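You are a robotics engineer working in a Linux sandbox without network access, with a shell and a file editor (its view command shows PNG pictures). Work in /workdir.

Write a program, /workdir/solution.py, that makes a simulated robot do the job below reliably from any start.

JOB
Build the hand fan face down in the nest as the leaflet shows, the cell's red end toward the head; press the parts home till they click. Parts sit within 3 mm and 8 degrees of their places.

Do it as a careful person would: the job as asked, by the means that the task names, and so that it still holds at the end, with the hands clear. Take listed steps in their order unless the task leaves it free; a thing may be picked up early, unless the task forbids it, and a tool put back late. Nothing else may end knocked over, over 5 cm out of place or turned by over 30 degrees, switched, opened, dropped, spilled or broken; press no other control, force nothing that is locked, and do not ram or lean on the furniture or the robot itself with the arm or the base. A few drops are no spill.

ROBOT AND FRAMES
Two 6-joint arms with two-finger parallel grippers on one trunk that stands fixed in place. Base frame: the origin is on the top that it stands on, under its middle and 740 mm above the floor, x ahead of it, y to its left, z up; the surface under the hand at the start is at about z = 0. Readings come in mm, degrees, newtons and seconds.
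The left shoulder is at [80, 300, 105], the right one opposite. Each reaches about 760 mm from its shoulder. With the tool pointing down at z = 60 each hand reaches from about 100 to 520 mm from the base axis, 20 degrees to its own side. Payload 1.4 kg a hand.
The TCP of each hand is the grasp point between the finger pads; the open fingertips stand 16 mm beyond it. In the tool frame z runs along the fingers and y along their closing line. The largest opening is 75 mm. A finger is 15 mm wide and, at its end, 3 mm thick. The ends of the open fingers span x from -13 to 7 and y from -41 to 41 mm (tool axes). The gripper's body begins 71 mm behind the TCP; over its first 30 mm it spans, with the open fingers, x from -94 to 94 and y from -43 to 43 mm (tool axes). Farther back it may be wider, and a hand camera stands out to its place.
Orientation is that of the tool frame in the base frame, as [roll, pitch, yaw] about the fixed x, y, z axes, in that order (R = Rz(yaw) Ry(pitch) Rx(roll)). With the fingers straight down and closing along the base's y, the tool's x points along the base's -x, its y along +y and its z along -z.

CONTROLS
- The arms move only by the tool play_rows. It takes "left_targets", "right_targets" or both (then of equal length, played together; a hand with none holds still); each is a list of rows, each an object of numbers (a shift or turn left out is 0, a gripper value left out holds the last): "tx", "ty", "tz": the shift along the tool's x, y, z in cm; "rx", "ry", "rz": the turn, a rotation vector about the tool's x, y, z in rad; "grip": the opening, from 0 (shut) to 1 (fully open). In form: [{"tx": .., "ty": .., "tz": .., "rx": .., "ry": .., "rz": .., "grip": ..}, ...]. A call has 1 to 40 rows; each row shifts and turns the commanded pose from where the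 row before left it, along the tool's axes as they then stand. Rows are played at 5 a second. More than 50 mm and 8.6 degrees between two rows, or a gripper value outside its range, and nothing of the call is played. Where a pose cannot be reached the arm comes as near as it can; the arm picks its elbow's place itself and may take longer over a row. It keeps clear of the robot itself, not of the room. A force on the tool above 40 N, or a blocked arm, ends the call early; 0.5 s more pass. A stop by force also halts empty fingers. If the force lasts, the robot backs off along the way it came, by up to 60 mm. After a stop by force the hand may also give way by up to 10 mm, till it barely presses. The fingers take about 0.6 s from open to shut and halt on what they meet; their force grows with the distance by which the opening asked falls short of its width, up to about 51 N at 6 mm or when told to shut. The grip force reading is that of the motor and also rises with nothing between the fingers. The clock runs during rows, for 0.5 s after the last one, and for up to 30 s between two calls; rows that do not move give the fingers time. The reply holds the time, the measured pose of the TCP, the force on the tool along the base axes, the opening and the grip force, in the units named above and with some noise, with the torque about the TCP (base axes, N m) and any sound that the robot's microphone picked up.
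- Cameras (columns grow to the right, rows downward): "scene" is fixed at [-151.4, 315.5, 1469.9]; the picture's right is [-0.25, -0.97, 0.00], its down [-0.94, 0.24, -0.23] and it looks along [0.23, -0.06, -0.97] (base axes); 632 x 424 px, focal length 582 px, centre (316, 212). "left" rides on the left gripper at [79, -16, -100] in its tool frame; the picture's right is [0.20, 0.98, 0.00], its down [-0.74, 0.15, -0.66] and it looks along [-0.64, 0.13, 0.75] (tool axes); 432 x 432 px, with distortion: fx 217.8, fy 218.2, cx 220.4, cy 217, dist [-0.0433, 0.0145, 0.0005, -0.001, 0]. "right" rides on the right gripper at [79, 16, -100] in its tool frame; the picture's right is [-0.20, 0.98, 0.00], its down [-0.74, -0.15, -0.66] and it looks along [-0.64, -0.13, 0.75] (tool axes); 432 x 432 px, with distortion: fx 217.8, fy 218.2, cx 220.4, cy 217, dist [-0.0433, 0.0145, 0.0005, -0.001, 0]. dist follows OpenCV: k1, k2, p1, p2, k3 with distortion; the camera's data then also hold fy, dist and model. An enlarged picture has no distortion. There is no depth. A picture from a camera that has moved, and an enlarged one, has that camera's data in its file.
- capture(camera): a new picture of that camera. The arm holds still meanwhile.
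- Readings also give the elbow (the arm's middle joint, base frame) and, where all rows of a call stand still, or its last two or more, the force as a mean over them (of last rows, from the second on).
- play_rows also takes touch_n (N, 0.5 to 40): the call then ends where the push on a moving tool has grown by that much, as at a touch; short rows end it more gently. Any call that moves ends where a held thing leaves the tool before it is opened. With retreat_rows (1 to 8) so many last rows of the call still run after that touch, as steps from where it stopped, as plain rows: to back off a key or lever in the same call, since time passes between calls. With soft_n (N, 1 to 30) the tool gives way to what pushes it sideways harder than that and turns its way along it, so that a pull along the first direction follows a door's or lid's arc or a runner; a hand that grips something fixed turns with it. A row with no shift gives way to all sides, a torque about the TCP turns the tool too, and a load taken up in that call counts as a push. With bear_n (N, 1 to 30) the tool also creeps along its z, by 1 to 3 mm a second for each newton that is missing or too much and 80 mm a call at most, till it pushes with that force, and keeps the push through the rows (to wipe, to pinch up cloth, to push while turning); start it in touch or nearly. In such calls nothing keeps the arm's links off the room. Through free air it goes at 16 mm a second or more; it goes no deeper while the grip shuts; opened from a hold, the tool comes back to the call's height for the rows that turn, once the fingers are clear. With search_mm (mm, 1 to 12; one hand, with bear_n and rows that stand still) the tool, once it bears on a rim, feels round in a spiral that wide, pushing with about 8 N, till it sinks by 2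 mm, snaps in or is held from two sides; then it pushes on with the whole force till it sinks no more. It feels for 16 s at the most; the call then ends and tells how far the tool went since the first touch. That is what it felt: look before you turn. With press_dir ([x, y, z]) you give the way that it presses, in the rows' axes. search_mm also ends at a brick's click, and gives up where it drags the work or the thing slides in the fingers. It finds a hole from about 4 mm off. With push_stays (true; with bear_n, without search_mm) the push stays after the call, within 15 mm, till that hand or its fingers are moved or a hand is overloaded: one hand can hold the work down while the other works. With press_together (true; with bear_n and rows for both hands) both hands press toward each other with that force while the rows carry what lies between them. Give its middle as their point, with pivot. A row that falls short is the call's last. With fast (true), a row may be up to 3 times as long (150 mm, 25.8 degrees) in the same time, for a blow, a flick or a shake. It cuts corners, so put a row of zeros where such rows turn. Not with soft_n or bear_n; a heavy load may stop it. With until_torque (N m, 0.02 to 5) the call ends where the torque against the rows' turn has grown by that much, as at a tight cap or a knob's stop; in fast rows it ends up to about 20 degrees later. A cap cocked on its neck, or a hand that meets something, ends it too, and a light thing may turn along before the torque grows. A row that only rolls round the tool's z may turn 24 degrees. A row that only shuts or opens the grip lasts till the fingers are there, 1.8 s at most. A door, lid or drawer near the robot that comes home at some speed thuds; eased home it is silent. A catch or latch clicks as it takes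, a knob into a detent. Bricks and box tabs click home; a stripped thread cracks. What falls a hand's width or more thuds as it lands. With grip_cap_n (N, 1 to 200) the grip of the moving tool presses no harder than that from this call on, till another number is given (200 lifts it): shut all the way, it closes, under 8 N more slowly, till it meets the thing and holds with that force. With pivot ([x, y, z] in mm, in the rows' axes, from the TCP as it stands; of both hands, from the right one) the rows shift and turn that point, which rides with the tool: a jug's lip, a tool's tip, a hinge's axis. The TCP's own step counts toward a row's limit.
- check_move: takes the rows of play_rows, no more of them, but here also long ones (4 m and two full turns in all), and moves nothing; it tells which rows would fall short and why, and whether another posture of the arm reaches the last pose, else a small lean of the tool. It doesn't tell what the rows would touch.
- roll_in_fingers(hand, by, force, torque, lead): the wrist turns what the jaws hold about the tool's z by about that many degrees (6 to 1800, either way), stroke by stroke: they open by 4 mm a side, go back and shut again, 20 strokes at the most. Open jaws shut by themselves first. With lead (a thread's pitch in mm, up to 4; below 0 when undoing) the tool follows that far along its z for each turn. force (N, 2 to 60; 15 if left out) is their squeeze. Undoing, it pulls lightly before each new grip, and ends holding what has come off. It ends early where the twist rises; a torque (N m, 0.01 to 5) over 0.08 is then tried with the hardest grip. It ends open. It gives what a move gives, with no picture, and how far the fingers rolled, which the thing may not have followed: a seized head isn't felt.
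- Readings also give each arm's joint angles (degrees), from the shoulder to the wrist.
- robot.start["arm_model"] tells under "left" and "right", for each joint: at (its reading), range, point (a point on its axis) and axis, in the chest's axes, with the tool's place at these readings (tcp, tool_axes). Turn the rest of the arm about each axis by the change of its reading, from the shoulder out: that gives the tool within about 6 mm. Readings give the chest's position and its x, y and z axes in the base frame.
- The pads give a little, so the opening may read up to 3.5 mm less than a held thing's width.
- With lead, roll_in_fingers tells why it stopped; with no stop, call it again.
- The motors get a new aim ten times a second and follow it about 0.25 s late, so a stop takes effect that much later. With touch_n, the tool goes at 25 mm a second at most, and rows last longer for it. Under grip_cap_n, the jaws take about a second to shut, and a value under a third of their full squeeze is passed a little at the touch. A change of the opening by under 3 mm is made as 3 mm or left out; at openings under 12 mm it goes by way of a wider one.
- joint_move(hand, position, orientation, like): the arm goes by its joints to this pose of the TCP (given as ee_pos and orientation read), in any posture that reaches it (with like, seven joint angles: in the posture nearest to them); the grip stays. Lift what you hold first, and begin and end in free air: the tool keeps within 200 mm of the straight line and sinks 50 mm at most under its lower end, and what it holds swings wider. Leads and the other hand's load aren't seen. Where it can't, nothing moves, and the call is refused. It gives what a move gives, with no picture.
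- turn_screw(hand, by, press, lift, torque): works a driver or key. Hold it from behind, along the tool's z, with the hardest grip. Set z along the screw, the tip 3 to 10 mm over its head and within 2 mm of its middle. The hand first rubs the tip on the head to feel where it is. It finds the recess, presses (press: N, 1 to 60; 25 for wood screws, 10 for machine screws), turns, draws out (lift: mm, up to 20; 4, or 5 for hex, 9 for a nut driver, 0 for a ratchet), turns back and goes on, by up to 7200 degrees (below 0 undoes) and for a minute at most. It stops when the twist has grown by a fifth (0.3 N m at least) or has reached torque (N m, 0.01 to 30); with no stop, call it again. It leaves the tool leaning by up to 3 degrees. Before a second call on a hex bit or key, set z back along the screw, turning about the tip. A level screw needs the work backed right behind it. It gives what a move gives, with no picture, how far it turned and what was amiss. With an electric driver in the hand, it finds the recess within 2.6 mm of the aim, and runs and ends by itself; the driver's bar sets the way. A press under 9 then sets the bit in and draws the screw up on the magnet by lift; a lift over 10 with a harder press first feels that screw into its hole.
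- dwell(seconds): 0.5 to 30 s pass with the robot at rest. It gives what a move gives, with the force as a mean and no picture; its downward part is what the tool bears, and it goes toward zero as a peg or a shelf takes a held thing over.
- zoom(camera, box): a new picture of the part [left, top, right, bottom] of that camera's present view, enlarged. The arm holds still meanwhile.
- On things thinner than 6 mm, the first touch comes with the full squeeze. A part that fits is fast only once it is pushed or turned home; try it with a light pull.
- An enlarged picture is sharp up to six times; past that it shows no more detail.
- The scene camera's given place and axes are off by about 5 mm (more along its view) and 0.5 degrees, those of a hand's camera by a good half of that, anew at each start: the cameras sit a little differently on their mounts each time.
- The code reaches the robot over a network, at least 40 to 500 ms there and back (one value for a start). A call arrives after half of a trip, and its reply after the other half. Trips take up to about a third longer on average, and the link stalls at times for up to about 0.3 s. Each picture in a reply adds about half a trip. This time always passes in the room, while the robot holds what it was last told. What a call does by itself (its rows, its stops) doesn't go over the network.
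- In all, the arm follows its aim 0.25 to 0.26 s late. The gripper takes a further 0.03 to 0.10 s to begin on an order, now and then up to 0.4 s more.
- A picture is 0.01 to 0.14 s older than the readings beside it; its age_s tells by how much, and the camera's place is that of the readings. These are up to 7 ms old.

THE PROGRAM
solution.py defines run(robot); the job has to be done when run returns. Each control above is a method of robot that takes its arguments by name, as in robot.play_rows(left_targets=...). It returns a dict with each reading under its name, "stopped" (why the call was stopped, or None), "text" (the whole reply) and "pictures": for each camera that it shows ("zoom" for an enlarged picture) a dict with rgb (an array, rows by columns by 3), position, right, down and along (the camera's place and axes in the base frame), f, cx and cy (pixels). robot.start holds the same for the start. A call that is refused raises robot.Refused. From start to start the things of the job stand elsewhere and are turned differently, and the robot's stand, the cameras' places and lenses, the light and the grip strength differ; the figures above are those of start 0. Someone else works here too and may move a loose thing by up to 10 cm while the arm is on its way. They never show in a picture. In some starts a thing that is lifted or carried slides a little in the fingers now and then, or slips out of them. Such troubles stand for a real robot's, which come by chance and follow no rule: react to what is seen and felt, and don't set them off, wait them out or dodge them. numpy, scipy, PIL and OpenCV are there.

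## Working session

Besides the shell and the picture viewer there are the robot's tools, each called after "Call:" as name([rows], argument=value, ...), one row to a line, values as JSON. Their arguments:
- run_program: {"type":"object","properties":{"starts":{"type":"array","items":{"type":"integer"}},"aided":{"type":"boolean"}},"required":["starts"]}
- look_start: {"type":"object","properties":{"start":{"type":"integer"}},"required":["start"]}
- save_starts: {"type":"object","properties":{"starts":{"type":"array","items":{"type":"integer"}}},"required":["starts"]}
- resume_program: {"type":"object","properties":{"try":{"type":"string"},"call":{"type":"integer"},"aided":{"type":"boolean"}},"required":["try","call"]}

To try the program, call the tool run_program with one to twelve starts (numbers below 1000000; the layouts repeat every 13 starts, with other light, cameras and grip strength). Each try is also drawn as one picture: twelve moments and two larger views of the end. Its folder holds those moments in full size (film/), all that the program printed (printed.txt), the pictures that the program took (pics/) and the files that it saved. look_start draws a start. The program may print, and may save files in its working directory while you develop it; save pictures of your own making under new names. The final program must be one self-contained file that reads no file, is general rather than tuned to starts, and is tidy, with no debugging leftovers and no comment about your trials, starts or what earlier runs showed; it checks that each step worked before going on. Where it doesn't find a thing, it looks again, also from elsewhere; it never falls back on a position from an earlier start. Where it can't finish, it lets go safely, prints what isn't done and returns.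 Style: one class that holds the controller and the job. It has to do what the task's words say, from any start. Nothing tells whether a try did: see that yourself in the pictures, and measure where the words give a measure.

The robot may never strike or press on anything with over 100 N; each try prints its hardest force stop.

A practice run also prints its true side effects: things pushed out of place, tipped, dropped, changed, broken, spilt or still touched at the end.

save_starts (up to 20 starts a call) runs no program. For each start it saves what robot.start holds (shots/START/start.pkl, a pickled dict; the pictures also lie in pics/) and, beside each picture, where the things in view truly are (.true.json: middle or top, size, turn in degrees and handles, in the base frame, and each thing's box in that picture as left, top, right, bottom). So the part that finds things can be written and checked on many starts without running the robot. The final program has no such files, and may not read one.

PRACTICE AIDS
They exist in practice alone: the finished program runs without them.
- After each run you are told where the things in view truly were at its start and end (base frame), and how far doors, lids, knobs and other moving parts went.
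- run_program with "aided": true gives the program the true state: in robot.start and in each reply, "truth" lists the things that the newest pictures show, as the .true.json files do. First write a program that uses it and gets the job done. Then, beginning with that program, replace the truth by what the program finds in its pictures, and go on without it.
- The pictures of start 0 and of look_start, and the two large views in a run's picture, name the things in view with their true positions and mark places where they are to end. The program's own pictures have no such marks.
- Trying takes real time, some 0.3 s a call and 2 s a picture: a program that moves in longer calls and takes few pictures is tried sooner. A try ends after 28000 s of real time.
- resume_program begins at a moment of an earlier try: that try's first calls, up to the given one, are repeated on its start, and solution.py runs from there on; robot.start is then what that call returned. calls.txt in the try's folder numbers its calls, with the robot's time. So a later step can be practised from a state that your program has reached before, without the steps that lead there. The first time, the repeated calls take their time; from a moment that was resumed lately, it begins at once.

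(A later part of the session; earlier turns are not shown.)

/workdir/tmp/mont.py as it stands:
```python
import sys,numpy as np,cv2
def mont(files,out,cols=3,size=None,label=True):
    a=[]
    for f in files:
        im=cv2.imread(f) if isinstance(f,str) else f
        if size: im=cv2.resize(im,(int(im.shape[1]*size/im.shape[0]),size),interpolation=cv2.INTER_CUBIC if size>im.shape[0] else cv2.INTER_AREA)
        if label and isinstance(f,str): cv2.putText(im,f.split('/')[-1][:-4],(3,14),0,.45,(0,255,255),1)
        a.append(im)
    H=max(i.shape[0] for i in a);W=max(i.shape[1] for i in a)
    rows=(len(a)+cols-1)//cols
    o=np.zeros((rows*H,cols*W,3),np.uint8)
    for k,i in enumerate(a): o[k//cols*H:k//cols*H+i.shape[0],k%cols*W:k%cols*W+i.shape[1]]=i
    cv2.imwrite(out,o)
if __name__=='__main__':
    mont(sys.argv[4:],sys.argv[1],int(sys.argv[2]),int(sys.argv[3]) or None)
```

Call:
run_program(starts=[25,26,27,28,29,30,31,32,33,34,35,36])

```text
start 25: the program ran to its end; ended at 325 s after 241 calls; force stops 0; side effects: hf motor is still touched; picture: runs/039_start25/film.png
truly, at the start (base frame, mm): front housing middle [267.0, 520.0, 13.0], turned -61.0 degrees; ceramic cooler tile middle [175.0, 423.0, 16.0], turned -71.0 degrees; round grille middle [187.0, 65.0, 6.0], turned -134.0 degrees; copper heat sink middle [430.0, 269.0, 5.0], turned -170.0 degrees; small motor middle [89.0, 179.0, 8.0], turned 52.0 degrees; small rotor middle [164.0, 248.0, 8.0], turned -164.0 degrees; bare frame middle [318.0, 348.0, 9.0], turned 164.0 degrees; banded cell middle [281.0, 75.0, 9.0], turned 115.0 degrees; cell clamp middle [397.0, 204.0, 6.0], turned 77.0 degrees; open back shell middle [391.0, 53.0, 17.0], turned 7.0 degrees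; trim ring middle [286.0, -179.0, 5.0], turned 127.0 degrees; hand fan leaflet middle [581.0, 179.0, 133.0], turned -83.0 degrees; carton of trim rings middle [599.0, -345.0, 55.0], turned -88.0 degrees; carton of rotors middle [593.0, -155.0, 85.0], turned -89.0 degrees; parts pallet middle [191.0, 376.0, 8.0], turned -71.0 degrees; carton of back shells middle [599.0, 505.0, 70.0], turned -91.0 degrees
truly, at the end (base frame, mm): front housing middle [333.0, 176.0, 23.0], turned -91.0 degrees; round grille middle [187.0, 65.0, 6.0], turned -134.0 degrees; copper heat sink middle [333.0, 176.0, 24.0], turned -90.0 degrees; small motor middle [88.0, 179.0, 11.0], turned 52.0 degrees; small rotor middle [164.0, 248.0, 8.0], turned -164.0 degrees; bare frame middle [318.0, 348.0, 9.0], turned 164.0 degrees; driver board middle [191.0, 376.0, 19.0], turned -71.0 degrees; banded cell middle [281.0, 75.0, 9.0], turned 115.0 degrees; cell clamp middle [397.0, 204.0, 6.0], turned 77.0 degrees; wire loop middle [206.0, 328.0, 16.0], turned -71.0 degrees; open back shell middle [391.0, 53.0, 17.0], turned 7.0 degrees; trim ring middle [286.0, -179.0, 5.0], turned 127.0 degrees; parts pallet middle [191.0, 376.0, 8.0], turned -71.0 degrees
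3 built

start 26: the program ran to its end; ended at 1020 s after 801 calls; force stops 0; side effects: none; picture: runs/039_start26/film.png
truly, at the start (base frame, mm): front housing middle [170.0, 53.0, 13.0], turned 150.0 degrees; ceramic cooler tile middle [232.0, 416.0, 16.0], turned -123.0 degrees; round grille middle [347.0, -78.0, 6.0], turned -148.0 degrees; copper heat sink middle [240.0, 85.0, 5.0], turned -90.0 degrees; small motor middle [113.0, 460.0, 8.0], turned 155.0 degrees; small rotor middle [300.0, 564.0, 8.0], turned 158.0 degrees; bare frame middle [156.0, 598.0, 9.0], turned 15.0 degrees; driver board middle [204.0, 374.0, 19.0], turned -123.0 degrees; banded cell middle [186.0, -61.0, 9.0], turned -150.0 degrees; cell clamp middle [383.0, 266.0, 6.0], turned -99.0 degrees; open back shell middle [348.0, 109.0, 17.0], turned 19.0 degrees; trim ring middle [9.0, 130.0, 5.0], turned -63.0 degrees; hand fan leaflet middle [548.0, 235.0, 133.0], turned -87.0 degrees; carton of trim rings middle [549.0, -295.0, 55.0], turned -88.0 degrees; parts pallet middle [204.0, 374.0, 8.0], turned -123.0 degrees; carton of rotors middle [543.0, -105.0, 85.0], turned -89.0 degrees
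truly, at the end (base frame, mm): front housing middle [283.0, 226.0, 23.0], turned -90.0 degrees; round grille middle [347.0, -78.0, 6.0], turned -148.0 degrees; small rotor middle [283.0, 226.0, 46.0], turned 73.0 degrees; bare frame middle [231.0, 225.0, 32.0], turned -90.0 degrees; driver board middle [241.0, 225.0, 37.0], turned -90.0 degrees; banded cell middle [196.0, 225.0, 34.0], turned -91.0 degrees; cell clamp middle [198.0, 225.0, 39.0], turned 91.0 degrees; wire loop middle [143.0, 225.0, 35.0], turned -90.0 degrees; open back shell middle [348.0, 109.0, 17.0], turned 19.0 degrees; trim ring middle [9.0, 130.0, 5.0], turned -63.0 degrees; parts pallet middle [204.0, 374.0, 8.0], turned -123.0 degrees; hand fan leaflet middle [548.0, 235.0, 133.0], turned -87.0 degrees; carton of back shells middle [549.0, 555.0, 70.0], turned -91.0 degrees; carton of drums middle [543.0, -525.0, 55.0], turned -92.0 degrees; ring motor middle [258.0, -890.0, 9.0], turned -90.0 degrees
LIMIT
9 built

start 27: the program ran to its end; ended at 1083 s after 720 calls; force stops 0; side effects: none; picture: runs/039_start27/film.png
truly, at the start (base frame, mm): front housing middle [273.0, 90.0, 13.0], turned 67.0 degrees; ceramic cooler tile middle [145.0, 71.0, 16.0], turned -98.0 degrees; round grille middle [126.0, -474.0, 6.0], turned -7.0 degrees; copper heat sink middle [19.0, -120.0, 5.0], turned -89.0 degrees; small motor middle [401.0, -26.0, 8.0], turned 152.0 degrees; small rotor middle [121.0, 194.0, 8.0], turned -113.0 degrees; bare frame middle [264.0, -62.0, 9.0], turned -177.0 degrees; driver board middle [138.0, 22.0, 19.0], turned -98.0 degrees; banded cell middle [403.0, -300.0, 9.0], turned 166.0 degrees; cell clamp middle [205.0, -106.0,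 6.0], turned 104.0 degrees; wire loop middle [130.0, -28.0, 16.0], turned -98.0 degrees; open back shell middle [324.0, -346.0, 17.0], turned -13.0 degrees; trim ring middle [236.0, -511.0, 5.0], turned 38.0 degrees; carton of front housings middle [543.0, 345.0, 55.0], turned -92.0 degrees; carton of back shells middle [549.0, 155.0, 70.0], turned -91.0 degrees; hand fan leaflet middle [564.0, -159.0, 133.0], turned -90.0 degrees
truly, at the end (base frame, mm): front housing middle [276.0, -169.0, 32.0], turned -88.0 degrees; round grille middle [126.0, -474.0, 6.0], turned -7.0 degrees; small rotor middle [274.0, -169.0, 55.0], turned 124.0 degrees; bare frame middle [224.0, -172.0, 37.0], turned -86.0 degrees; driver board middle [234.0, -171.0, 42.0], turned -86.0 degrees; banded cell middle [189.0, -174.0, 36.0], turned -86.0 degrees; cell clamp middle [190.0, -174.0, 41.0], turned -86.0 degrees; wire loop middle [139.0, -175.0, 35.0], turned -97.0 degrees; open back shell middle [324.0, -346.0, 17.0], turned -13.0 degrees; trim ring middle [236.0, -511.0, 5.0], turned 38.0 degrees; carton of rotors middle [543.0, -505.0, 85.0], turned -89.0 degrees
9 built

start 28: the program ran to its end; ended at 1170 s after 906 calls; force stops 0; side effects: none; picture: runs/039_start28/film.png
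truly, at the start (base frame, mm): front housing middle [341.0, 389.0, 13.0], turned 106.0 degrees; ceramic cooler tile middle [225.0, 390.0, 16.0], turned -108.0 degrees; round grille middle [252.0, 92.0, 6.0], turned -128.0 degrees; copper heat sink middle [318.0, 485.0, 5.0], turned 26.0 degrees; small motor middle [343.0, 288.0, 8.0], turned 60.0 degrees; small rotor middle [380.0, 551.0, 8.0], turned -149.0 degrees; bare frame middle [132.0, 525.0, 9.0], turned 148.0 degrees; driver board middle [210.0, 342.0, 19.0], turned -108.0 degrees; banded cell middle [128.0, 80.0, 9.0], turned 13.0 degrees; cell clamp middle [212.0, -17.0, 6.0], turned 92.0 degrees; wire loop middle [194.0, 295.0, 16.0], turned -108.0 degrees; open back shell middle [352.0, 11.0, 17.0], turned 5.0 degrees; trim ring middle [352.0, -136.0, 5.0], turned 7.0 degrees; hand fan leaflet middle [521.0, 188.0, 133.0], turned -91.0 degrees; carton of trim rings middle [599.0, -345.0, 55.0], turned -88.0 degrees; parts pallet middle [210.0, 342.0, 8.0], turned -108.0 degrees
truly, at the end (base frame, mm): front housing middle [334.0, 175.0, 23.0], turned -91.0 degrees; round grille middle [252.0, 92.0, 6.0], turned -128.0 degrees; copper heat sink middle [334.0, 175.0, 24.0], turned 0.0 degrees; small motor middle [334.0, 175.0, 34.0], turned -50.0 degrees; small rotor middle [334.0, 175.0, 46.0], turned 118.0 degrees; bare frame middle [282.0, 175.0, 32.0], turned -90.0 degrees; driver board middle [292.0, 175.0, 37.0], turned -90.0 degrees; banded cell middle [247.0, 176.0, 34.0], turned -90.0 degrees; cell clamp middle [249.0, 175.0, 39.0], turned 90.0 degrees; wire loop middle [201.0, 176.0, 30.0], turned -91.0 degrees; open back shell middle [352.0, 11.0, 17.0], turned 5.0 degrees; trim ring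 middle [352.0, -136.0, 5.0], turned 7.0 degrees; parts pallet middle [210.0, 342.0, 8.0], turned -108.0 degrees
LIMIT
9 built

start 29: the program ran to its end; ended at 993 s after 739 calls; force stops 0; side effects: none; picture: runs/039_start29/film.png
truly, at the start (base frame, mm): front housing middle [244.0, 163.0, 13.0], turned -133.0 degrees; ceramic cooler tile middle [159.0, 25.0, 16.0], turned -97.0 degrees; copper heat sink middle [221.0, 91.0, 5.0], turned 69.0 degrees; small motor middle [30.0, 94.0, 8.0], turned 12.0 degrees; small rotor middle [94.0, 150.0, 8.0], turned -131.0 degrees; bare frame middle [365.0, 14.0, 9.0], turned 13.0 degrees; driver board middle [153.0, -25.0, 19.0], turned -97.0 degrees; banded cell middle [380.0, -218.0, 9.0], turned -144.0 degrees; cell clamp middle [237.0, -306.0, 6.0], turned -132.0 degrees; wire loop middle [146.0, -75.0, 16.0], turned -97.0 degrees; open back shell middle [363.0, -361.0, 17.0], turned -2.0 degrees; trim ring middle [122.0, -544.0, 5.0], turned 36.0 degrees; carton of front housings middle [543.0, 345.0, 55.0], turned -92.0 degrees; hand fan leaflet middle [550.0, -183.0, 133.0], turned -86.0 degrees; carton of back shells middle [549.0, 155.0, 70.0], turned -91.0 degrees; carton of rotors middle [543.0, -505.0, 85.0], turned -89.0 degrees
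truly, at the end (base frame, mm): front housing middle [283.0, -176.0, 23.0], turned -90.0 degrees; round grille middle [283.0, -175.0, 67.0], turned -50.0 degrees; copper heat sink middle [283.0, -176.0, 24.0], turned -90.0 degrees; small rotor middle [283.0, -176.0, 46.0], turned -95.0 degrees; bare frame middle [231.0, -176.0, 32.0], turned -90.0 degrees; wire loop middle [143.0, -175.0, 34.0], turned -91.0 degrees; open back shell middle [233.0, -175.0, 45.0], turned -90.0 degrees; trim ring middle [283.0, -176.0, 70.0], turned 144.0 degrees; carton of rotors middle [543.0, -505.0, 85.0], turned -89.0 degrees
13 built

start 30: the program ran to its end; ended at 1299 s after 836 calls; force stops 0; side effects: none; picture: runs/039_start30/film.png
truly, at the start (base frame, mm): front housing middle [407.0, 360.0, 13.0], turned -135.0 degrees; ceramic cooler tile middle [287.0, 256.0, 16.0], turned -111.0 degrees; round grille middle [244.0, -67.0, 6.0], turned 102.0 degrees; copper heat sink middle [362.0, 254.0, 5.0], turned 164.0 degrees; small motor middle [183.0, 139.0, 8.0], turned -59.0 degrees; small rotor middle [375.0, 161.0, 8.0], turned -95.0 degrees; bare frame middle [169.0, 447.0, 9.0], turned 87.0 degrees; driver board middle [269.0, 209.0, 19.0], turned -111.0 degrees; banded cell middle [353.0, -254.0, 9.0], turned 88.0 degrees; cell clamp middle [406.0, -132.0, 6.0], turned -76.0 degrees; wire loop middle [251.0, 163.0, 16.0], turned -111.0 degrees; open back shell middle [385.0, -4.0, 17.0], turned -26.0 degrees; trim ring middle [84.0, -76.0, 5.0], turned 68.0 degrees; parts pallet middle [269.0, 209.0, 8.0], turned -111.0 degrees; carton of rotors middle [593.0, -255.0, 85.0], turned -89.0 degrees; carton of back shells middle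 [599.0, 405.0, 70.0], turned -91.0 degrees
truly, at the end (base frame, mm): front housing middle [332.0, 75.0, 23.0], turned -89.0 degrees; ceramic cooler tile middle [332.0, 75.0, 18.0], turned -89.0 degrees; round grille middle [331.0, 75.0, 67.0], turned 53.0 degrees; copper heat sink middle [332.0, 75.0, 24.0], turned 180.0 degrees; small rotor middle [332.0, 75.0, 46.0], turned -170.0 degrees; bare frame middle [281.0, 75.0, 32.0], turned -90.0 degrees; driver board middle [291.0, 75.0, 37.0], turned -89.0 degrees; wire loop middle [192.0, 75.0, 34.0], turned -90.0 degrees; open back shell middle [282.0, 75.0, 45.0], turned -90.0 degrees; trim ring middle [332.0, 75.0, 70.0], turned -97.0 degrees; parts pallet middle [269.0, 209.0, 8.0], turned -111.0 degrees
13 built

start 31: the program ran to its end; ended at 1583 s after 956 calls; force stops 0; side effects: none; picture: runs/039_start31/film.png
truly, at the start (base frame, mm): front housing middle [280.0, 80.0, 13.0], turned -155.0 degrees; ceramic cooler tile middle [292.0, 454.0, 16.0], turned -105.0 degrees; round grille middle [188.0, 36.0, 6.0], turned -30.0 degrees; copper heat sink middle [375.0, 290.0, 5.0], turned -134.0 degrees; small motor middle [396.0, 190.0, 8.0], turned 122.0 degrees; small rotor middle [316.0, 284.0, 8.0], turned -62.0 degrees; bare frame middle [407.0, 482.0, 9.0], turned 159.0 degrees; driver board middle [280.0, 406.0, 19.0], turned -105.0 degrees; banded cell middle [249.0, 261.0, 9.0], turned 0.0 degrees; cell clamp middle [35.0, 129.0, 6.0], turned 171.0 degrees; wire loop middle [266.0, 358.0, 16.0], turned -105.0 degrees; open back shell middle [425.0, -9.0, 17.0], turned 7.0 degrees; trim ring middle [118.0, -157.0, 5.0], turned 151.0 degrees; parts pallet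 middle [280.0, 406.0, 8.0], turned -105.0 degrees; carton of trim rings middle [599.0, -345.0, 55.0], turned -88.0 degrees; hand fan leaflet middle [604.0, 160.0, 133.0], turned -91.0 degrees
truly, at the end (base frame, mm): front housing middle [334.0, 175.0, 23.0], turned -90.0 degrees; ceramic cooler tile middle [333.0, 175.0, 18.0], turned -180.0 degrees; round grille middle [334.0, 174.0, 67.0], turned 5.0 degrees; copper heat sink middle [334.0, 175.0, 24.0], turned -86.0 degrees; small motor middle [334.0, 175.0, 34.0], turned -46.0 degrees; small rotor middle [334.0, 175.0, 46.0], turned -81.0 degrees; bare frame middle [282.0, 175.0, 32.0], turned -90.0 degrees; driver board middle [292.0, 175.0, 37.0], turned -91.0 degrees; wire loop middle [194.0, 176.0, 34.0], turned -91.0 degrees; open back shell middle [283.0, 175.0, 45.0], turned -90.0 degrees; trim ring middle [334.0, 175.0, 70.0], turned 95.0 degrees; parts pallet middle [280.0, 406.0, 8.0], turned -105.0 degrees
13 built

start 32: the program ran to its end; ended at 1006 s after 734 calls; force stops 0; side effects: none; picture: runs/039_start32/film.png
truly, at the start (base frame, mm): front housing middle [52.0, 450.0, 13.0], turned 28.0 degrees; ceramic cooler tile middle [292.0, 411.0, 16.0], turned -106.0 degrees; round grille middle [96.0, 81.0, 6.0], turned -5.0 degrees; copper heat sink middle [397.0, 285.0, 5.0], turned 141.0 degrees; small motor middle [153.0, 247.0, 8.0], turned -16.0 degrees; bare frame middle [237.0, 26.0, 9.0], turned -159.0 degrees; driver board middle [278.0, 363.0, 19.0], turned -106.0 degrees; banded cell middle [114.0, 187.0, 9.0], turned -114.0 degrees; cell clamp middle [119.0, -80.0, 6.0], turned -72.0 degrees; wire loop middle [263.0, 315.0, 16.0],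 turned -106.0 degrees; open back shell middle [400.0, 26.0, 17.0], turned 9.0 degrees; trim ring middle [253.0, -127.0, 5.0], turned -68.0 degrees; parts pallet middle [278.0, 363.0, 8.0], turned -106.0 degrees; carton of trim rings middle [599.0, -345.0, 55.0], turned -88.0 degrees; hand fan leaflet middle [586.0, 170.0, 133.0], turned -86.0 degrees; carton of rotors middle [593.0, -155.0, 85.0], turned -89.0 degrees
truly, at the end (base frame, mm): front housing middle [333.0, 174.0, 23.0], turned -91.0 degrees; ceramic cooler tile middle [332.0, 174.0, 18.0], turned -91.0 degrees; round grille middle [333.0, 174.0, 67.0], turned 39.0 degrees; copper heat sink middle [333.0, 174.0, 24.0], turned 179.0 degrees; small rotor middle [333.0, 174.0, 46.0], turned -156.0 degrees; bare frame middle [281.0, 175.0, 32.0], turned -91.0 degrees; driver board middle [291.0, 175.0, 37.0], turned -90.0 degrees; wire loop middle [193.0, 176.0, 34.0], turned -91.0 degrees; open back shell middle [282.0, 174.0, 45.0], turned -90.0 degrees; trim ring middle [333.0, 174.0, 70.0], turned -139.0 degrees; parts pallet middle [278.0, 363.0, 8.0], turned -106.0 degrees
13 built

start 33: the program ran to its end; ended at 1306 s after 817 calls; force stops 0; side effects: none; picture: runs/039_start33/film.png
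truly, at the start (base frame, mm): front housing middle [421.0, 240.0, 13.0], turned -33.0 degrees; ceramic cooler tile middle [189.0, 441.0, 16.0], turned -74.0 degrees; round grille middle [195.0, 95.0, 6.0], turned -89.0 degrees; small motor middle [84.0, 151.0, 8.0], turned 99.0 degrees; small rotor middle [281.0, 558.0, 8.0], turned -63.0 degrees; bare frame middle [362.0, 401.0, 9.0], turned 118.0 degrees; driver board middle [202.0, 393.0, 19.0], turned -74.0 degrees; banded cell middle [25.0, 151.0, 9.0], turned -158.0 degrees; cell clamp middle [229.0, -147.0, 6.0], turned 178.0 degrees; wire loop middle [215.0, 345.0, 16.0], turned -74.0 degrees; open back shell middle [392.0, 49.0, 17.0], turned 12.0 degrees; trim ring middle [277.0, -28.0, 5.0], turned 143.0 degrees; carton of trim rings middle [599.0, -345.0, 55.0], turned -88.0 degrees; hand fan leaflet middle [587.0, 169.0, 133.0], turned -92.0 degrees; carton of rotors middle [593.0, -155.0, 85.0], turned -89.0 degrees; parts pallet middle [202.0, 393.0, 8.0], turned -74.0 degrees
truly, at the end (base frame, mm): front housing middle [333.0, 174.0, 23.0], turned -89.0 degrees; round grille middle [195.0, 95.0, 6.0], turned -89.0 degrees; small rotor middle [333.0, 174.0, 46.0], turned -156.0 degrees; bare frame middle [282.0, 174.0, 32.0], turned -90.0 degrees; driver board middle [292.0, 174.0, 37.0], turned -91.0 degrees; banded cell middle [247.0, 175.0, 34.0], turned -90.0 degrees; cell clamp middle [248.0, 175.0, 39.0], turned -90.0 degrees; wire loop middle [178.0, 175.0, 12.0], turned -113.0 degrees; open back shell middle [392.0, 49.0, 17.0], turned 12.0 degrees; parts pallet middle [202.0, 394.0, 8.0], turned -74.0 degrees; carton of back shells middle [599.0, 505.0, 70.0], turned -91.0 degrees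; hand fan leaflet middle [587.0, 169.0, 133.0], turned -92.0 degrees
LIMIT
9 built

start 34: the program ran to its end; ended at 655 s after 554 calls; force stops 0; side effects: none; picture: runs/039_start34/film.png
truly, at the start (base frame, mm): front housing middle [97.0, 91.0, 13.0], turned -4.0 degrees; ceramic cooler tile middle [245.0, 384.0, 16.0], turned -100.0 degrees; round grille middle [255.0, -115.0, 6.0], turned 69.0 degrees; copper heat sink middle [421.0, 420.0, 5.0], turned -37.0 degrees; small motor middle [368.0, 389.0, 8.0], turned -45.0 degrees; bare frame middle [357.0, 277.0, 9.0], turned -161.0 degrees; driver board middle [237.0, 335.0, 19.0], turned -100.0 degrees; cell clamp middle [155.0, 180.0, 6.0], turned 83.0 degrees; wire loop middle [227.0, 286.0, 16.0], turned -100.0 degrees; open back shell middle [296.0, 45.0, 17.0], turned -25.0 degrees; trim ring middle [345.0, -123.0, 5.0], turned -17.0 degrees; parts pallet middle [237.0, 335.0, 8.0], turned -100.0 degrees; hand fan leaflet middle [573.0, 178.0, 133.0], turned -90.0 degrees; carton of trim rings middle [599.0, -345.0, 55.0], turned -88.0 degrees; carton of rotors middle [593.0, -155.0, 85.0], turned -89.0 degrees; carton of back shells middle [599.0, 505.0, 70.0], turned -91.0 degrees
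truly, at the end (base frame, mm): front housing middle [334.0, 193.0, 30.0], turned -103.0 degrees; ceramic cooler tile middle [245.0, 384.0, 16.0], turned -100.0 degrees; round grille middle [255.0, -115.0, 6.0], turned 69.0 degrees; copper heat sink middle [421.0, 420.0, 5.0], turned -37.0 degrees; small motor middle [368.0, 389.0, 8.0], turned -45.0 degrees; small rotor middle [259.0, 463.0, 8.0], turned -82.0 degrees; bare frame middle [357.0, 277.0, 9.0], turned -161.0 degrees; driver board middle [237.0, 335.0, 19.0], turned -100.0 degrees; banded cell middle [137.0, 369.0, 9.0], turned -79.0 degrees; cell clamp middle [155.0, 180.0, 6.0], turned 83.0 degrees; wire loop middle [227.0, 286.0, 16.0], turned -100.0 degrees; open back shell middle [296.0, 45.0, 17.0], turned -25.0 degrees; trim ring middle [345.0, -123.0, 5.0], turned -17.0 degrees; parts pallet middle [237.0, 335.0, 8.0], turned -100.0 degrees
LIMIT
0 built

start 35: the program ran to its end; ended at 1015 s after 746 calls; force stops 0; side effects: none; picture: runs/039_start35/film.png
truly, at the start (base frame, mm): front housing middle [352.0, 278.0, 13.0], turned 117.0 degrees; ceramic cooler tile middle [222.0, 386.0, 16.0], turned -86.0 degrees; round grille middle [221.0, 40.0, 6.0], turned 19.0 degrees; copper heat sink middle [407.0, 182.0, 5.0], turned -95.0 degrees; small motor middle [219.0, 499.0, 8.0], turned 65.0 degrees; small rotor middle [408.0, 501.0, 8.0], turned -34.0 degrees; bare frame middle [139.0, 141.0, 9.0], turned -91.0 degrees; driver board middle [225.0, 336.0, 19.0], turned -86.0 degrees; banded cell middle [113.0, -36.0, 9.0], turned -126.0 degrees; cell clamp middle [124.0, 58.0, 6.0], turned -143.0 degrees; wire loop middle [228.0, 286.0, 16.0], turned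 -86.0 degrees; open back shell middle [412.0, 51.0, 17.0], turned 3.0 degrees; trim ring middle [210.0, -102.0, 5.0], turned 141.0 degrees; parts pallet middle [225.0, 336.0, 8.0], turned -86.0 degrees; carton of trim rings middle [599.0, -345.0, 55.0], turned -88.0 degrees; hand fan leaflet middle [588.0, 160.0, 133.0], turned -90.0 degrees
truly, at the end (base frame, mm): front housing middle [334.0, 175.0, 23.0], turned -87.0 degrees; round grille middle [334.0, 175.0, 67.0], turned 48.0 degrees; copper heat sink middle [334.0, 175.0, 24.0], turned -180.0 degrees; small rotor middle [334.0, 175.0, 46.0], turned -155.0 degrees; bare frame middle [282.0, 175.0, 32.0], turned -90.0 degrees; wire loop middle [194.0, 175.0, 34.0], turned -89.0 degrees; open back shell middle [284.0, 175.0, 45.0], turned -91.0 degrees; trim ring middle [334.0, 175.0, 70.0], turned -113.0 degrees; parts pallet middle [225.0, 336.0, 8.0], turned -86.0 degrees
13 built

start 36: the program ran to its end; ended at 1303 s after 812 calls; force stops 0; side effects: none; picture: runs/039_start36/film.png
truly, at the start (base frame, mm): front housing middle [118.0, 449.0, 13.0], turned 109.0 degrees; ceramic cooler tile middle [233.0, 354.0, 16.0], turned -102.0 degrees; round grille middle [103.0, -86.0, 6.0], turned -134.0 degrees; copper heat sink middle [367.0, 259.0, 5.0], turned 162.0 degrees; small motor middle [346.0, 611.0, 8.0], turned -139.0 degrees; bare frame middle [327.0, 497.0, 9.0], turned 142.0 degrees; driver board middle [222.0, 305.0, 19.0], turned -102.0 degrees; banded cell middle [446.0, 93.0, 9.0], turned 20.0 degrees; wire loop middle [210.0, 257.0, 16.0], turned -102.0 degrees; open back shell middle [350.0, 8.0, 17.0], turned -13.0 degrees; trim ring middle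 [300.0, -186.0, 5.0], turned 157.0 degrees; parts pallet middle [222.0, 305.0, 8.0], turned -102.0 degrees; carton of trim rings middle [599.0, -345.0, 55.0], turned -88.0 degrees; hand fan leaflet middle [592.0, 180.0, 133.0], turned -87.0 degrees; carton of rotors middle [593.0, -155.0, 85.0], turned -89.0 degrees; carton of back shells middle [599.0, 505.0, 70.0], turned -91.0 degrees
truly, at the end (base frame, mm): front housing middle [332.0, 175.0, 23.0], turned -91.0 degrees; round grille middle [333.0, 175.0, 67.0], turned -132.0 degrees; copper heat sink middle [332.0, 175.0, 24.0], turned 180.0 degrees; small motor middle [332.0, 175.0, 34.0], turned -49.0 degrees; small rotor middle [332.0, 175.0, 46.0], turned -156.0 degrees; bare frame middle [281.0, 175.0, 32.0], turned -90.0 degrees; banded cell middle [246.0, 175.0, 34.0], turned -91.0 degrees; open back shell middle [282.0, 176.0, 45.0], turned -90.0 degrees; trim ring middle [333.0, 175.0, 70.0], turned -88.0 degrees; parts pallet middle [222.0, 305.0, 8.0], turned -102.0 degrees
13 built
```

```bash
cd /workdir; python3 dev/sm.py runs/039_* | sed -E 's/\[[^]]*\]//g' | sed -E 's/(<<[^>]*>> )\1+/\1+ /g' | cut -c1-1100
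```

```text
## runs/039_start25  t 662 cpu 65
ready@51: | surveyed@105: | housing@139: Dl L-0 | tile@168: Dl L5 | sink@214: Dl L1 ASKEW* P19 | Rr(0.09) {#221  right hand out of reach, approached as far as the arm can: row 1 (row 1: the arm would meet the robot's body; short by 8.0 mm and 1.0 degrees)} {#231  right hand out of reach, approached as far as the arm can: row 1 (row 1: the arm would meet the robot's body; short by 6.0 mm and 0.0 degrees)} {#233  right hand out of reach, approached as far as the arm can: row 1 (row 1: the arm would meet the robot's body; short by 25.0 mm and 1.0 degrees)} <<the right arm was stopped on its way>> {#234  right hand out of reach, approached as far as the arm can: row 1 (row 1: the arm would meet the robot's body; short by 26.0 mm and 1.0 degrees)} <<the right arm was stopped on its way>> {#235  right hand out of reach, approached as far as the arm can: row 1 (row 1: the arm would meet the robot's body; short by 25.0 mm and 1.0 degrees)} <<the right arm was stopped on its way>> {#236  right hand out of reach, approached as far as the arm can: row 1 (row 1: the arm would meet the robot's bo
## runs/039_start26  t 1435 cpu 102
ready@51: | surveyed@113: | housing@150: Dl L1 | tile@187: Dl L6 | sink@228: Dl L1* P19 | motor@298: Rl Dl L2* P14 | rotor@345: Dl L1* P14 | frame@395: Dl L0* P24 | board@437: Dl L1* P14 | cell@487: Dl L4* P9 | clamp@550: Rl Dl SLID L1* P14 | Dl(0.33) L2 P24 P29 P29 <<the fingers missed the wire loop>> !!Stopped: DEV LIMIT
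## runs/039_start27  t 1768 cpu 158
ready@51: | surveyed@108: | housing@146: Dr L1 | tile@180: Dr L5 | sink@223: Dr L1 ASKEW* P14 | motor@300: Rr Rl Dr L1* P14 | rotor@372: Rl nosight <<the rotor is no longer where it was>> Rl Dr L1* P19 | frame@439: Rl Dr L1* P24 | board@480: Dr L1* P14 | cell@533: Rr Dr L4* P9 | clamp@596: Rr Dr L-0* P19 | Dr L2 P24 <<the wire loop is not in its seat>> <<no grasp reaches the wire loop>> + !!Stopped: no grasp reaches the wire loop. !!Not built in: wire loop, back shell, grille, trim ring.
## runs/039_start28  t 1683 cpu 120
ready@51: | surveyed@106: | housing@154: Rl Dl L1 | tile@187: Dl L5 | sink@220: Dl L1* P14 | motor@295: Rl Rl Dl L2* P14 | rotor@337: Dl L1* P14 | frame@407: Rl Dl L-0* P19 | board@607: Dl L2 L4 L2 L5 L3 L6 Dl L5 L1* P14 | cell@673: Rl Dl L4* P9 | clamp@715: Dl L0* P14 | Dl SLID L1 <<the wire loop is not in its seat>> !!Stopped: DEV LIMIT
## runs/039_start29  t 1736 cpu 128
ready@51: | surveyed@109: | housing@163: Dr <<the fingers missed the front housing>> Dr {#130  right hand out of reach, approached as far as the arm can: row 32 (row 32: the arm can't take that pose from this posture; short by 11.0 mm and } <<the right arm was stopped on its way>> Dr(0.32) L1 | tile@191: Dr L5 | sink@233: Dr L0* P14 | motor@315: Rr Rr Dr L1* P14 | rotor@362: Dr L1* P19 | frame@409: Dr L-1* P24 | board@453: Dr L1* P14 | cell@525: Dr(0.36) L11 L5* P9 | clamp@561: Dr L1* P19 | loop@619: Dr L2 P24* P29 | shell@667: Dr L0* P24 | grille@698: Dr L-1 | ring@738: Dr L1* P19 | !!The fan is built.
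## runs/039_start30  t 2126 cpu 136
ready@51: | surveyed@108: | housing@164: Rl Dl L1 | tile@194: Dl L5 | sink@232: Dl L1* P14 | motor@318: Rl Rl Dl L1* P14 | rotor@364: Dl L2* P14 | frame@411: Dl L0* P19 | board@502: Dl L2 L3 L2* P14 | cell@562: Rr Dl L5* P9 | clamp@661: Rr Dl L1 P24 P29* P24 | loop@703: Dl L2* P19 | shell@755: Dl L-1* P24 | grille@788: Dl L-0 | ring@835: Dl L2* P24 | !!The fan is built.
## runs/039_start31  t 2487 cpu 153
ready@51: | surveyed@110: | housing@140: Dl L1 | tile@165: Dl L5 | sink@209: Dl L1* P14 | motor@314: Rl Rr Dl L1 ASKEW <<the motor slipped out of the fingers>> Dl* P14 | rotor@355: Dl L2* P14 | frame@418: Rl SLID Dl L0* P19 | board@453: Dl L1* P9 | cell@694: Dl nosight <<the cell is no longer where it was>> Rl Dl L4 ASKEW P24 ASKEW P29 ASKEW P29 ASKEW L4 ASKEW P24 ASKEW P29 ASKEW P29 ASKEW L5* P9 | clamp@755: Rl Dl L-0* P14 | loop@808: Dl L1* P24 | shell@875: Rl Dl L1* P19 | grille@913: Dl L0 | ring@955: Dl SLID L2* P19 | !!The fan is built.
## runs/039_start32  t 1741 cpu 131
ready@51: | surveyed@81: | housing@113: Dl L1 | tile@147: Dl L5 | sink@189: Dl(0.38) L1* P19 | motor@257: Rr(0.26) Dl L0* P14 | rotor@293: Dl L2* P14 | frame@334: Dl L-0* P19 | board@399: Dl L3 L1* P14 | cell@467: Dl SLID L12 L5 {#455  left hand out of reach, approached as far as the arm can: row 3 (row 3: joint 4 at its end (1 is at the shoulder); short by 7.0 mm and 0.0 degre}* P9 | clamp@540: Dl L1 P24 P29 P29 | loop@591: Dl L2 P24* P29 | shell@659: Rr Dl L0* P19 {#656  heard: pop}* | grille@690: Dl {#680  heard: pop} L-0 | ring@733: Dl L2 {#731  heard: snap, snap} P24 {#733  heard: pop} | !!The fan is built.
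## runs/039_start33  t 1703 cpu 112
ready@51: | surveyed@111: | housing@150: Dl L1 | tile@181: Dl L5 | sink@220: Dl L1 ASKEW* P19 | motor@315: Rl nosight <<the motor is no longer where it was>> Rl Rr Dl L0* P14 | rotor@354: Dl L1* P14 | frame@422: Rl Dl L1* P24 | board@464: Dl L1* P14 | cell@513: Dl L4* P9 | clamp@580: Rr Dl L-0* P19 | Dl L2 P24 P29 P29 L2 <<the wire loop is not in its seat>> !!Stopped: DEV LIMIT
## runs/039_start34  t 1046 cpu 76
ready@51: | surveyed@105: | Dl(0.28) L7 L7 L7 L8 L8 L7 Dl L7 L7 L8 L8 L6 L7 Dl L6 L7 L7 L8 L8 L2 <<the fingers missed the front housing>> !!Stopped: DEV LIMIT
## runs/039_start35  t 1727 cpu 122
ready@51: | surveyed@109: | housing@146: Dl L1 | tile@179: Dl L6 | sink@222: Dl L1* P19 | motor@289: Rl Dl L1* P14 | rotor@329: Dl L1* P14 | frame@379: Dl L1* P19 | board@420: Dl L1* P14 | cell@484: Rr Dl L5* P9 | clamp@520: Dl L-1* P14 | loop@560: Dl L1* P24 | shell@649: Rl Dl L1 P24 P29* P19 | grille@696: Dl L6 L0 | ring@745: Dl L1* P19 | !!The fan is built.
## runs/039_start36  t 2055 cpu 136
ready@51: | surveyed@106: | housing@135: Dl L2 | tile@165: Dl L5 | sink@214: Dl L1* P14 | motor@272: Rl Dl L0* P9 | rotor@318: Dl {#276  left hand out of reach, approached as far as the arm can: row 1 (row 1: the arm would meet the robot's body; short by 7.0 mm and 0.0 degrees)} L2* P14 | frame@384: Rl Dl L0* P19 | board@425: Dl L1* P14 | cell@483: Rl Dl L4* P9 | clamp@584: Dl L-1 ASKEW L2 ASKEW P24 ASKEW P29 P29 | loop@637: Dl {#588  left hand out of reach, approached as far as the arm can: row 2 (row 2: the arm would meet the robot's body; short by 4.0 mm and 0.0 degrees)} {#591  left hand out of reach, approached as far as the arm can: row 1 (row 1: the arm would meet the robot's body; short by 4.0 mm and 1.0 degrees)} L1 P24* P24 | shell@709: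 Rr Dl L0* P19 {#706  heard: pop}* | grille@743: Dl {#732  heard: pop} L-1 | ring@811: Rr {#758 stopped in row 9 (right hand): the held thing left the tool; the commanded pose is now the measured one stopped in row 9 (right hand): the held t} <<the trim ring slipped out of the fingers>> Dl L2 {#809  heard: snap, snap} P19 {#811  heard: pop} |
```

```bash
cd /workdir; for s in 26 27 28 29 30 31 32 33 35 36; do echo "## $s"; sed -n '/^plan wire loop/,/built wire loop/p' runs/039_start$s/log.txt | grep -E 'placed|push|heard|lowered|visual|TROUB|work|SLID|grip' | grep -v -E '^  work \[ ?-?0\.[0-4]?[0-9]? +-?0\.[0-4]?[0-9]? +-?0\.[0-2]' | head -16 | cut -c1-130; done
```

```text
## 26
  grip 27.3 28.6 off [ 0.15  0.17 -0.22] [-0.05 -0.02 -0.22]
  lowered [-0.29 -2.13  2.39] [ 0.  -0.4  7.9]
  visual gap [-3.38  0.77  1.34] encoder [-3.17  0.57  1.45] yaw 0.2 0.26
  work [ 0.02  0.22 -0.    0.    0.   -0.12] 0.48
  placed [ 0.06  0.04  0.85  0.69 -0.77  0.03] 0.48 55.9 0.46 48.64 
  push 24 [-1.65  2.34 -2.81] [-0.1 -0.7 24.5]
  placed [ 0.14  0.12  1.94  0.2  -0.68 -0.15] 0.48 51.94 0.48 52.08 
  push 29 [-2.2   3.25 -4.18] [-1.1 -0.6 27.9]
  placed [ 0.15  0.12  1.88  0.23 -0.3  -0.33] 0.46 48.48 0.46 48.46 
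  push 29 [-1.14  2.8  -4.32] [ 0.6 -1.1 25.8]
  placed [ 0.25  0.14  1.95  0.42 -0.71  0.17] 0.46 47.35 0.46 46.17 
  grip 32.5 28.6 off [-0.18  0.43 -1.1 ] [-0.27  0.33 -1.  ]
TROUBLE the fingers missed the wire loop
## 27
  grip 27.2 28.6 off [ 0.17 -0.07  0.24] [0.47 0.03 0.14]
  lowered [ 0.   -4.74  2.16] [-1.2 -0.6  7.3]
  visual gap [-5.65 -0.15  0.73] encoder [-5.57 -0.11  0.84] yaw -0.2 0.37
  placed [-0.34  0.11  0.78  2.94 -1.44 -4.09] 0.36 25.55 0.34 20.53 
  push 24 [-1.58 -0.44 -3.51] [ 0.4  1.2 22.4]
  work [ 0.02 -0.01 -0.    0.    0.    0.16] 0.32
  placed [ 0.53 -0.31 -4.66 -0.13  0.83 -4.06] 0.2 -8.1 0.35 23.67 
TROUBLE the wire loop is not in its seat
  work [ 0.04  0.01 -0.    0.    0.    0.02] 0.27
  work [-0.09  0.03 -0.   -0.    0.    0.12] 0.28
TROUBLE no grasp reaches the wire loop
TROUBLE no grasp reaches the wire loop
TROUBLE no grasp reaches the wire loop
TROUBLE no grasp reaches the wire loop
TROUBLE no grasp reaches the wire loop
TROUBLE no grasp reaches the wire loop
## 28
  grip 27.4 28.6 off [0.41 0.31 0.08] [-0.18  0.63 -0.58]
  in hand [ 0.31 -0.12 -2.02 -0.23  2.14 -0.46] 0.34 8.45 0.54 27.34 SLID
  lowered [ 0.26 -4.63  1.49] [-1.4 -0.8  8.5]
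  visual gap [-6.76  0.13 -0.91] encoder [-5.21 -0.18 -0.56] yaw -0.3 0.27
  placed [-0.19 -0.07 -1.28  1.41  0.68  2.78] 0.14 -20.39 0.29 6.86 
TROUBLE the wire loop is not in its seat
  work [ 0.05 -0.02 -0.   -0.    0.    0.21] 0.45
  work [ 0.14  0.02 -0.   -0.    0.01  0.25] 0.48
## 29
  grip 27.2 28.6 off [ 0.31 -0.24  0.13] [ 0.41 -0.25  0.22]
  lowered [-0.28 -1.14  2.17] [ 0.3 -1.4  9.2]
  work [ 0.06  0.09 -0.    0.   -0.    0.  ] 0.44
  visual gap [-0.7   0.06  1.89] encoder [-0.91  0.26  2.2 ] yaw -0.7 0.41
  work [ 0.11  0.11  0.    0.    0.   -0.03] 0.46
  placed [ 0.32  0.    1.31  3.31 -0.93  0.5 ] 0.42 40.82 0.38 31.11 
  push 24 [-1.09 -1.21 -3.54] [-1.7  1.9 21.5]
  placed [ 0.45 -0.01  1.99  1.35 -1.11 -0.31] 0.34 22.6 0.35 25.15 
  #617  heard: snap
  push 29 [-1.15 -1.39 -4.77] [-1.  -0.3 24.6]
## 30
  grip 27.2 28.6 off [ 0.47  0.23 -0.01] [0.37 0.03 0.39]
  lowered [ 0.25 -0.4   2.47] [-0.8  0.8  7.3]
  work [ 0.02 -0.11  0.   -0.   -0.   -0.04] 0.33
  visual gap [-0.96 -0.42  1.87] encoder [-0.25 -0.28  2.05] yaw 0.6 0.39
  placed [ 1.26  0.26 -0.56  0.62 -0.48  0.41] 0.5 54.71 0.32 15.27 
  #701  heard: snap
  push 19 [-1.09  0.82 -2.27] [-0.3 -0.1 21.4]
## 31
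  grip 27.3 28.6 off [0.1  0.03 0.22] [ 0.1  -0.07  0.11]
  lowered [-0.29 -1.24  1.45] [-0.8  1.3  7.9]
  visual gap [-1.43  0.25  1.14] encoder [-1.65  0.35  1.19] yaw 0.3 0.36
  work [ 0.03  0.15  0.   -0.    0.   -0.05] 0.38
  placed [-0.31 -0.05  0.22  1.39 -2.46 -1.52] 0.4 37.03 0.35 25.14 
  #806  heard: snap
  push 24 [ 0.27  0.93 -2.98] [ 0.3 -0.3 25. ]
## 32
  grip 27.2 28.6 off [-0.14  0.28  0.28] [0.34 0.08 1.2 ]
  lowered [-0.51 -0.73  1.64] [-1.3  1.5  4.6]
  visual gap [-0.37  0.21  2.33] encoder [-0.85  0.47  1.57] yaw 0.3 0.34
  placed [ 0.06  0.1   2.09  2.08 -1.18  0.78] 0.36 27.54 0.38 29.56 
  push 24 [-0.51  0.97 -3.7 ] [ 0.2  0.2 22.5]
  placed [ 0.    0.08  1.71  0.5  -0.48  0.46] 0.4 34.38 0.36 24.51 
  #589  heard: snap
  push 29 [-1.51  2.19 -5.05] [-0.1 -0.5 26.1]
## 33
  grip 27.5 28.6 off [-0.33  0.29  0.39] [-0.33  0.28  0.38]
  lowered [-0.65 -0.64  1.75] [-0.4  1.3  5.3]
  visual gap [-1.58  0.98  1.83] encoder [-1.24  0.55  1.71] yaw 0.3 0.25
  placed [-0.16 -0.01  0.65  0.81  0.44 -0.67] 0.47 51.93 0.39 33.53 
  push 24 [-0.04  1.62 -2.59] [-0.3 -0.5 25.9]
  placed [ 0.18  0.06  0.15 -0.41 -1.18  0.27] 0.41 36.68 0.37 26.84 
  push 29 [-2.28  2.25 -4.06] [-1.3  0.2 28.9]
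  work [-0.12  0.31  0.    0.   -0.    0.14] 0.46
  placed [-1.03 -0.16  2.55  0.89 -0.99 -2.3 ] 0.38 28.77 0.34 22.06 
  push 29 [-1.02  1.73 -4.91] [-0.1 -0.4 25.3]
  work [ 0.01  0.3   0.   -0.   -0.    0.09] 0.53
  placed [-0.49 -0.02  2.38  0.39 -0.46 -1.91] 0.36 26.53 0.38 30.54 
  grip 27.2 28.6 off [-0.09  0.27  0.21] [-0.58  0.76  0.13]
  work [ 0.   -0.03 -0.   -0.   -0.    0.11] 0.49
  work [ 0.01 -0.03 -0.   -0.   -0.    0.05] 0.47
  lowered [ 0.22 -3.42  1.91] [-0.3 -0.1  7.2]
## 35
  grip 27.2 28.6 off [ 1.76 -0.38  0.68] [ 2.14 -0.69  1.6 ]
  lowered [0.22 0.34 1.26] [-1.1  0.4  5.4]
  visual gap [-0.01 -0.04  1.69] encoder [ 0.14 -0.1   1.11] yaw 0.1 0.33
  work [ 0.06  0.01 -0.   -0.    0.   -0.07] 0.57
  placed [0.29 0.14 1.66 0.83 0.12 1.23] 0.39 32.71 0.34 21.42 
  #558  heard: snap
  push 24 [-0.34  0.76 -3.18] [ 0.6  0.8 25.1]
## 36
  grip 27.4 28.6 off [ 0.25 -0.05  0.32] [ 0.32 -0.49  0.99]
  work [ 0.02  0.19 -0.   -0.    0.   -0.03] 0.4
  work [-0.01  0.15  0.   -0.    0.   -0.04] 0.37
  lowered [-0.29 -0.86  1.47] [0.  0.  5.4]
  visual gap [-0.76  0.25  1.41] encoder [-1.    0.19  1.26] yaw -0.0 0.31
  placed [-0.13 -0.02  0.52  0.19  0.34 -0.38] 0.45 46.29 0.37 27.04 
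  push 24 [ 0.17  0.74 -1.43] [ 0.8 -1.1 23.3]
  placed [-0.2  -0.06 -0.01  1.43  0.19  0.47] 0.38 32.03 0.33 17.5 
  #635  heard: snap
  push 24 [-0.82  0.41 -2.82] [ 0.7  0.2 25.4]
```

```bash
cd /workdir; for s in 27 28; do sed -n '/^plan wire loop/,/TROUBLE/p' runs/039_start$s/log.txt | grep -v -E 'nest|work' | cut -c1-140 | head -32; ls runs/039_start$s/ov | grep wire; done
```

```text
plan wire loop right direct 0.67 15
  sight [-0.3   0.97  0.03  0.3   0.08  0.26] 0.61 r 280.93 free z 0.91
      settle [ 1.08  0.89 -0.9 ] [ 0.   -0.36  0.    0.  ]
      settle [-0.08 -1.08 -0.18] [0.   0.22 0.   0.  ]
      settle [ 0.54  0.14 -0.29] [ 0. -0.  0.  0.]
      settle [-0.42 -0.09 -0.85] [ 0.23 -0.   -0.   -0.  ]
      settle [-0.33  0.54 -0.14] [ 0.08 -0.   -0.2  -0.  ]
      settle [-0.12  0.1  -0.25] [ 0. -0. -0. -0.]
  grip 27.2 28.6 off [ 0.17 -0.07  0.24] [0.47 0.03 0.14]
  in hand [ 0.1  -0.02 -0.01 -0.02  0.86  0.08] 0.5 22.57 0.51 23.03 
== checkpoint 609 over wire loop t 1530 cpu 121
  in hand [ 0.09  0.01  0.05 -0.01 -0.11  0.05] 0.48 20.95 0.38 12.11 
  in hand [ 0.05  0.01  0.03  0.03 -0.06 -0.06] 0.44 17.78 0.39 13.03 
      settle [-0.5   1.22  0.09] [ 0.   -0.08 -0.42  0.  ]
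      settle [ 0.04 -0.63 -0.54] [0.   0.   0.17 0.  ]
      settle [-0.29  0.43 -0.41] [ 0.   -0.   -0.18  0.  ]
      settle [ 0.12  0.02 -0.51] [ 0.   -0.07  0.    0.  ]
      settle [-0.19 -0.08 -0.32] [ 0.  0. -0.  0.]
  start [-0.81  1.14  6.31] dipped [ 0.13 -0.1   3.03]
      settle [ 0.09  0.13 -1.53] [ 0.59 -0.19 -0.   -0.  ]
      settle [ 0.25 -0.14 -1.45] [ 0.52 -0.17  0.   -0.  ]
  slid [ 0.15 -1.22  2.28]
  lowered [ 0.   -4.74  2.16] [-1.2 -0.6  7.3]
  visual gap [-5.65 -0.15  0.73] encoder [-5.57 -0.11  0.84] yaw -0.2 0.37
  placed [-0.34  0.11  0.78  2.94 -1.44 -4.09] 0.36 25.55 0.34 20.53 
      settle [1.98 0.13 0.1 ] [-0.   -0.3   0.41  0.  ]
      settle [0.71 1.17 0.09] [-0.   -0.28 -0.   -0.  ]
      settle [0.28 0.14 0.29] [-0. -0.  0.  0.]
  push 24 [-1.58 -0.44 -3.51] [ 0.4  1.2 22.4]
  placed [ 0.53 -0.31 -4.66 -0.13  0.83 -4.06] 0.2 -8.1 0.35 23.67 
TROUBLE the wire loop is not in its seat
0610_hover_wire_loop.jpg
0612_hover_wire_loop.jpg
0621_lowered_wire_loop.jpg
0627_placed_wire_loop.jpg
0641_placed_wire_loop.jpg
plan wire loop left direct 0.72 15
  sight [-0.01  0.91  0.09  0.05  0.3   0.35] 0.57 r 141.17 free z 1.06
      settle [ 0.03 -1.03  1.45] [-0.    0.    0.32 -0.  ]
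      settle [0.03 0.15 1.54] [-0.    0.19 -0.   -0.  ]
      settle [ 0.78 -0.59  1.06] [-0. -0.  0. -0.]
      settle [-2.54  0.04 -1.46] [ 0.91  0.29  0.   -0.  ]
      settle [-1.18 -0.18 -0.39] [ 0.32  0.16  0.   -0.  ]
      settle [-0.16 -0.3  -0.15] [ 0.  0.  0. -0.]
  grip 27.4 28.6 off [0.41 0.31 0.08] [-0.18  0.63 -0.58]
  in hand [ 0.31 -0.12 -2.02 -0.23  2.14 -0.46] 0.34 8.45 0.54 27.34 SLID
== checkpoint 728 over wire loop t 1641 cpu 116
  in hand [ 0.06  0.04  0.03  0.03 -0.1   0.03] 0.4 14.95 0.24 -0.4 
  in hand [ 0.03  0.    0.02  0.   -0.07  0.03] 0.4 14.73 0.27 2.31 
      settle [-0.7  -0.63 -0.16] [ 0.   0.   0.3 -0. ]
      settle [-0.31  0.46 -0.52] [ 0.19  0.   -0.   -0.  ]
      settle [-0.3   0.34  0.3 ] [-0.    0.12 -0.    0.  ]
      settle [0.02 0.02 0.01] [-0. -0. -0.  0.]
  start [0.51 0.81 5.98] dipped [0.33 0.04 4.69]
      settle [-0.04  0.33 -3.19] [ 0.96 -0.22 -0.    0.  ]
      settle [ 0.92  0.08 -2.56] [ 0.63 -0.37 -0.16  0.  ]
  slid [-0.04 -1.37  3.63]
      settle [ 1.37 -0.04 -2.13] [ 0.43 -0.43 -0.2   0.  ]
      settle [ 1.42  0.14 -1.31] [ 0.   -0.36 -0.26  0.  ]
  slid [ 0.24 -1.63  2.61]
      settle [ 1.63  0.24 -1.11] [ 0.   -0.37 -0.33  0.  ]
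      settle [ 1.41  0.14 -1.01] [ 0.   -0.33 -0.26  0.  ]
  slid [ 0.23 -1.62  2.6 ]
  lowered [ 0.26 -4.63  1.49] [-1.4 -0.8  8.5]
  visual gap [-6.76  0.13 -0.91] encoder [-5.21 -0.18 -0.56] yaw -0.3 0.27
  placed [-0.19 -0.07 -1.28  1.41  0.68  2.78] 0.14 -20.39 0.29 6.86 
TROUBLE the wire loop is not in its seat
0729_hover_wire_loop.jpg
0731_hover_wire_loop.jpg
0743_lowered_wire_loop.jpg
0749_placed_wire_loop.jpg
```

```bash
cd /workdir; python3 tmp/mont.py tmp/m.png 4 480 runs/039_start27/ov/0612_hover_wire_loop.jpg runs/039_start27/my/0621_lowered_wire_loop.png runs/039_start27/my/0627_placed_wire_loop.png runs/039_start27/my/0641_placed_wire_loop.png runs/039_start28/ov/0731_hover_wire_loop.jpg runs/039_start28/my/0743_lowered_wire_loop.png runs/039_start28/my/0749_placed_wire_loop.png $(ls runs/039_start26/my/*placed_wire_loop.png | tail -1)
```

```text
(no output)
```

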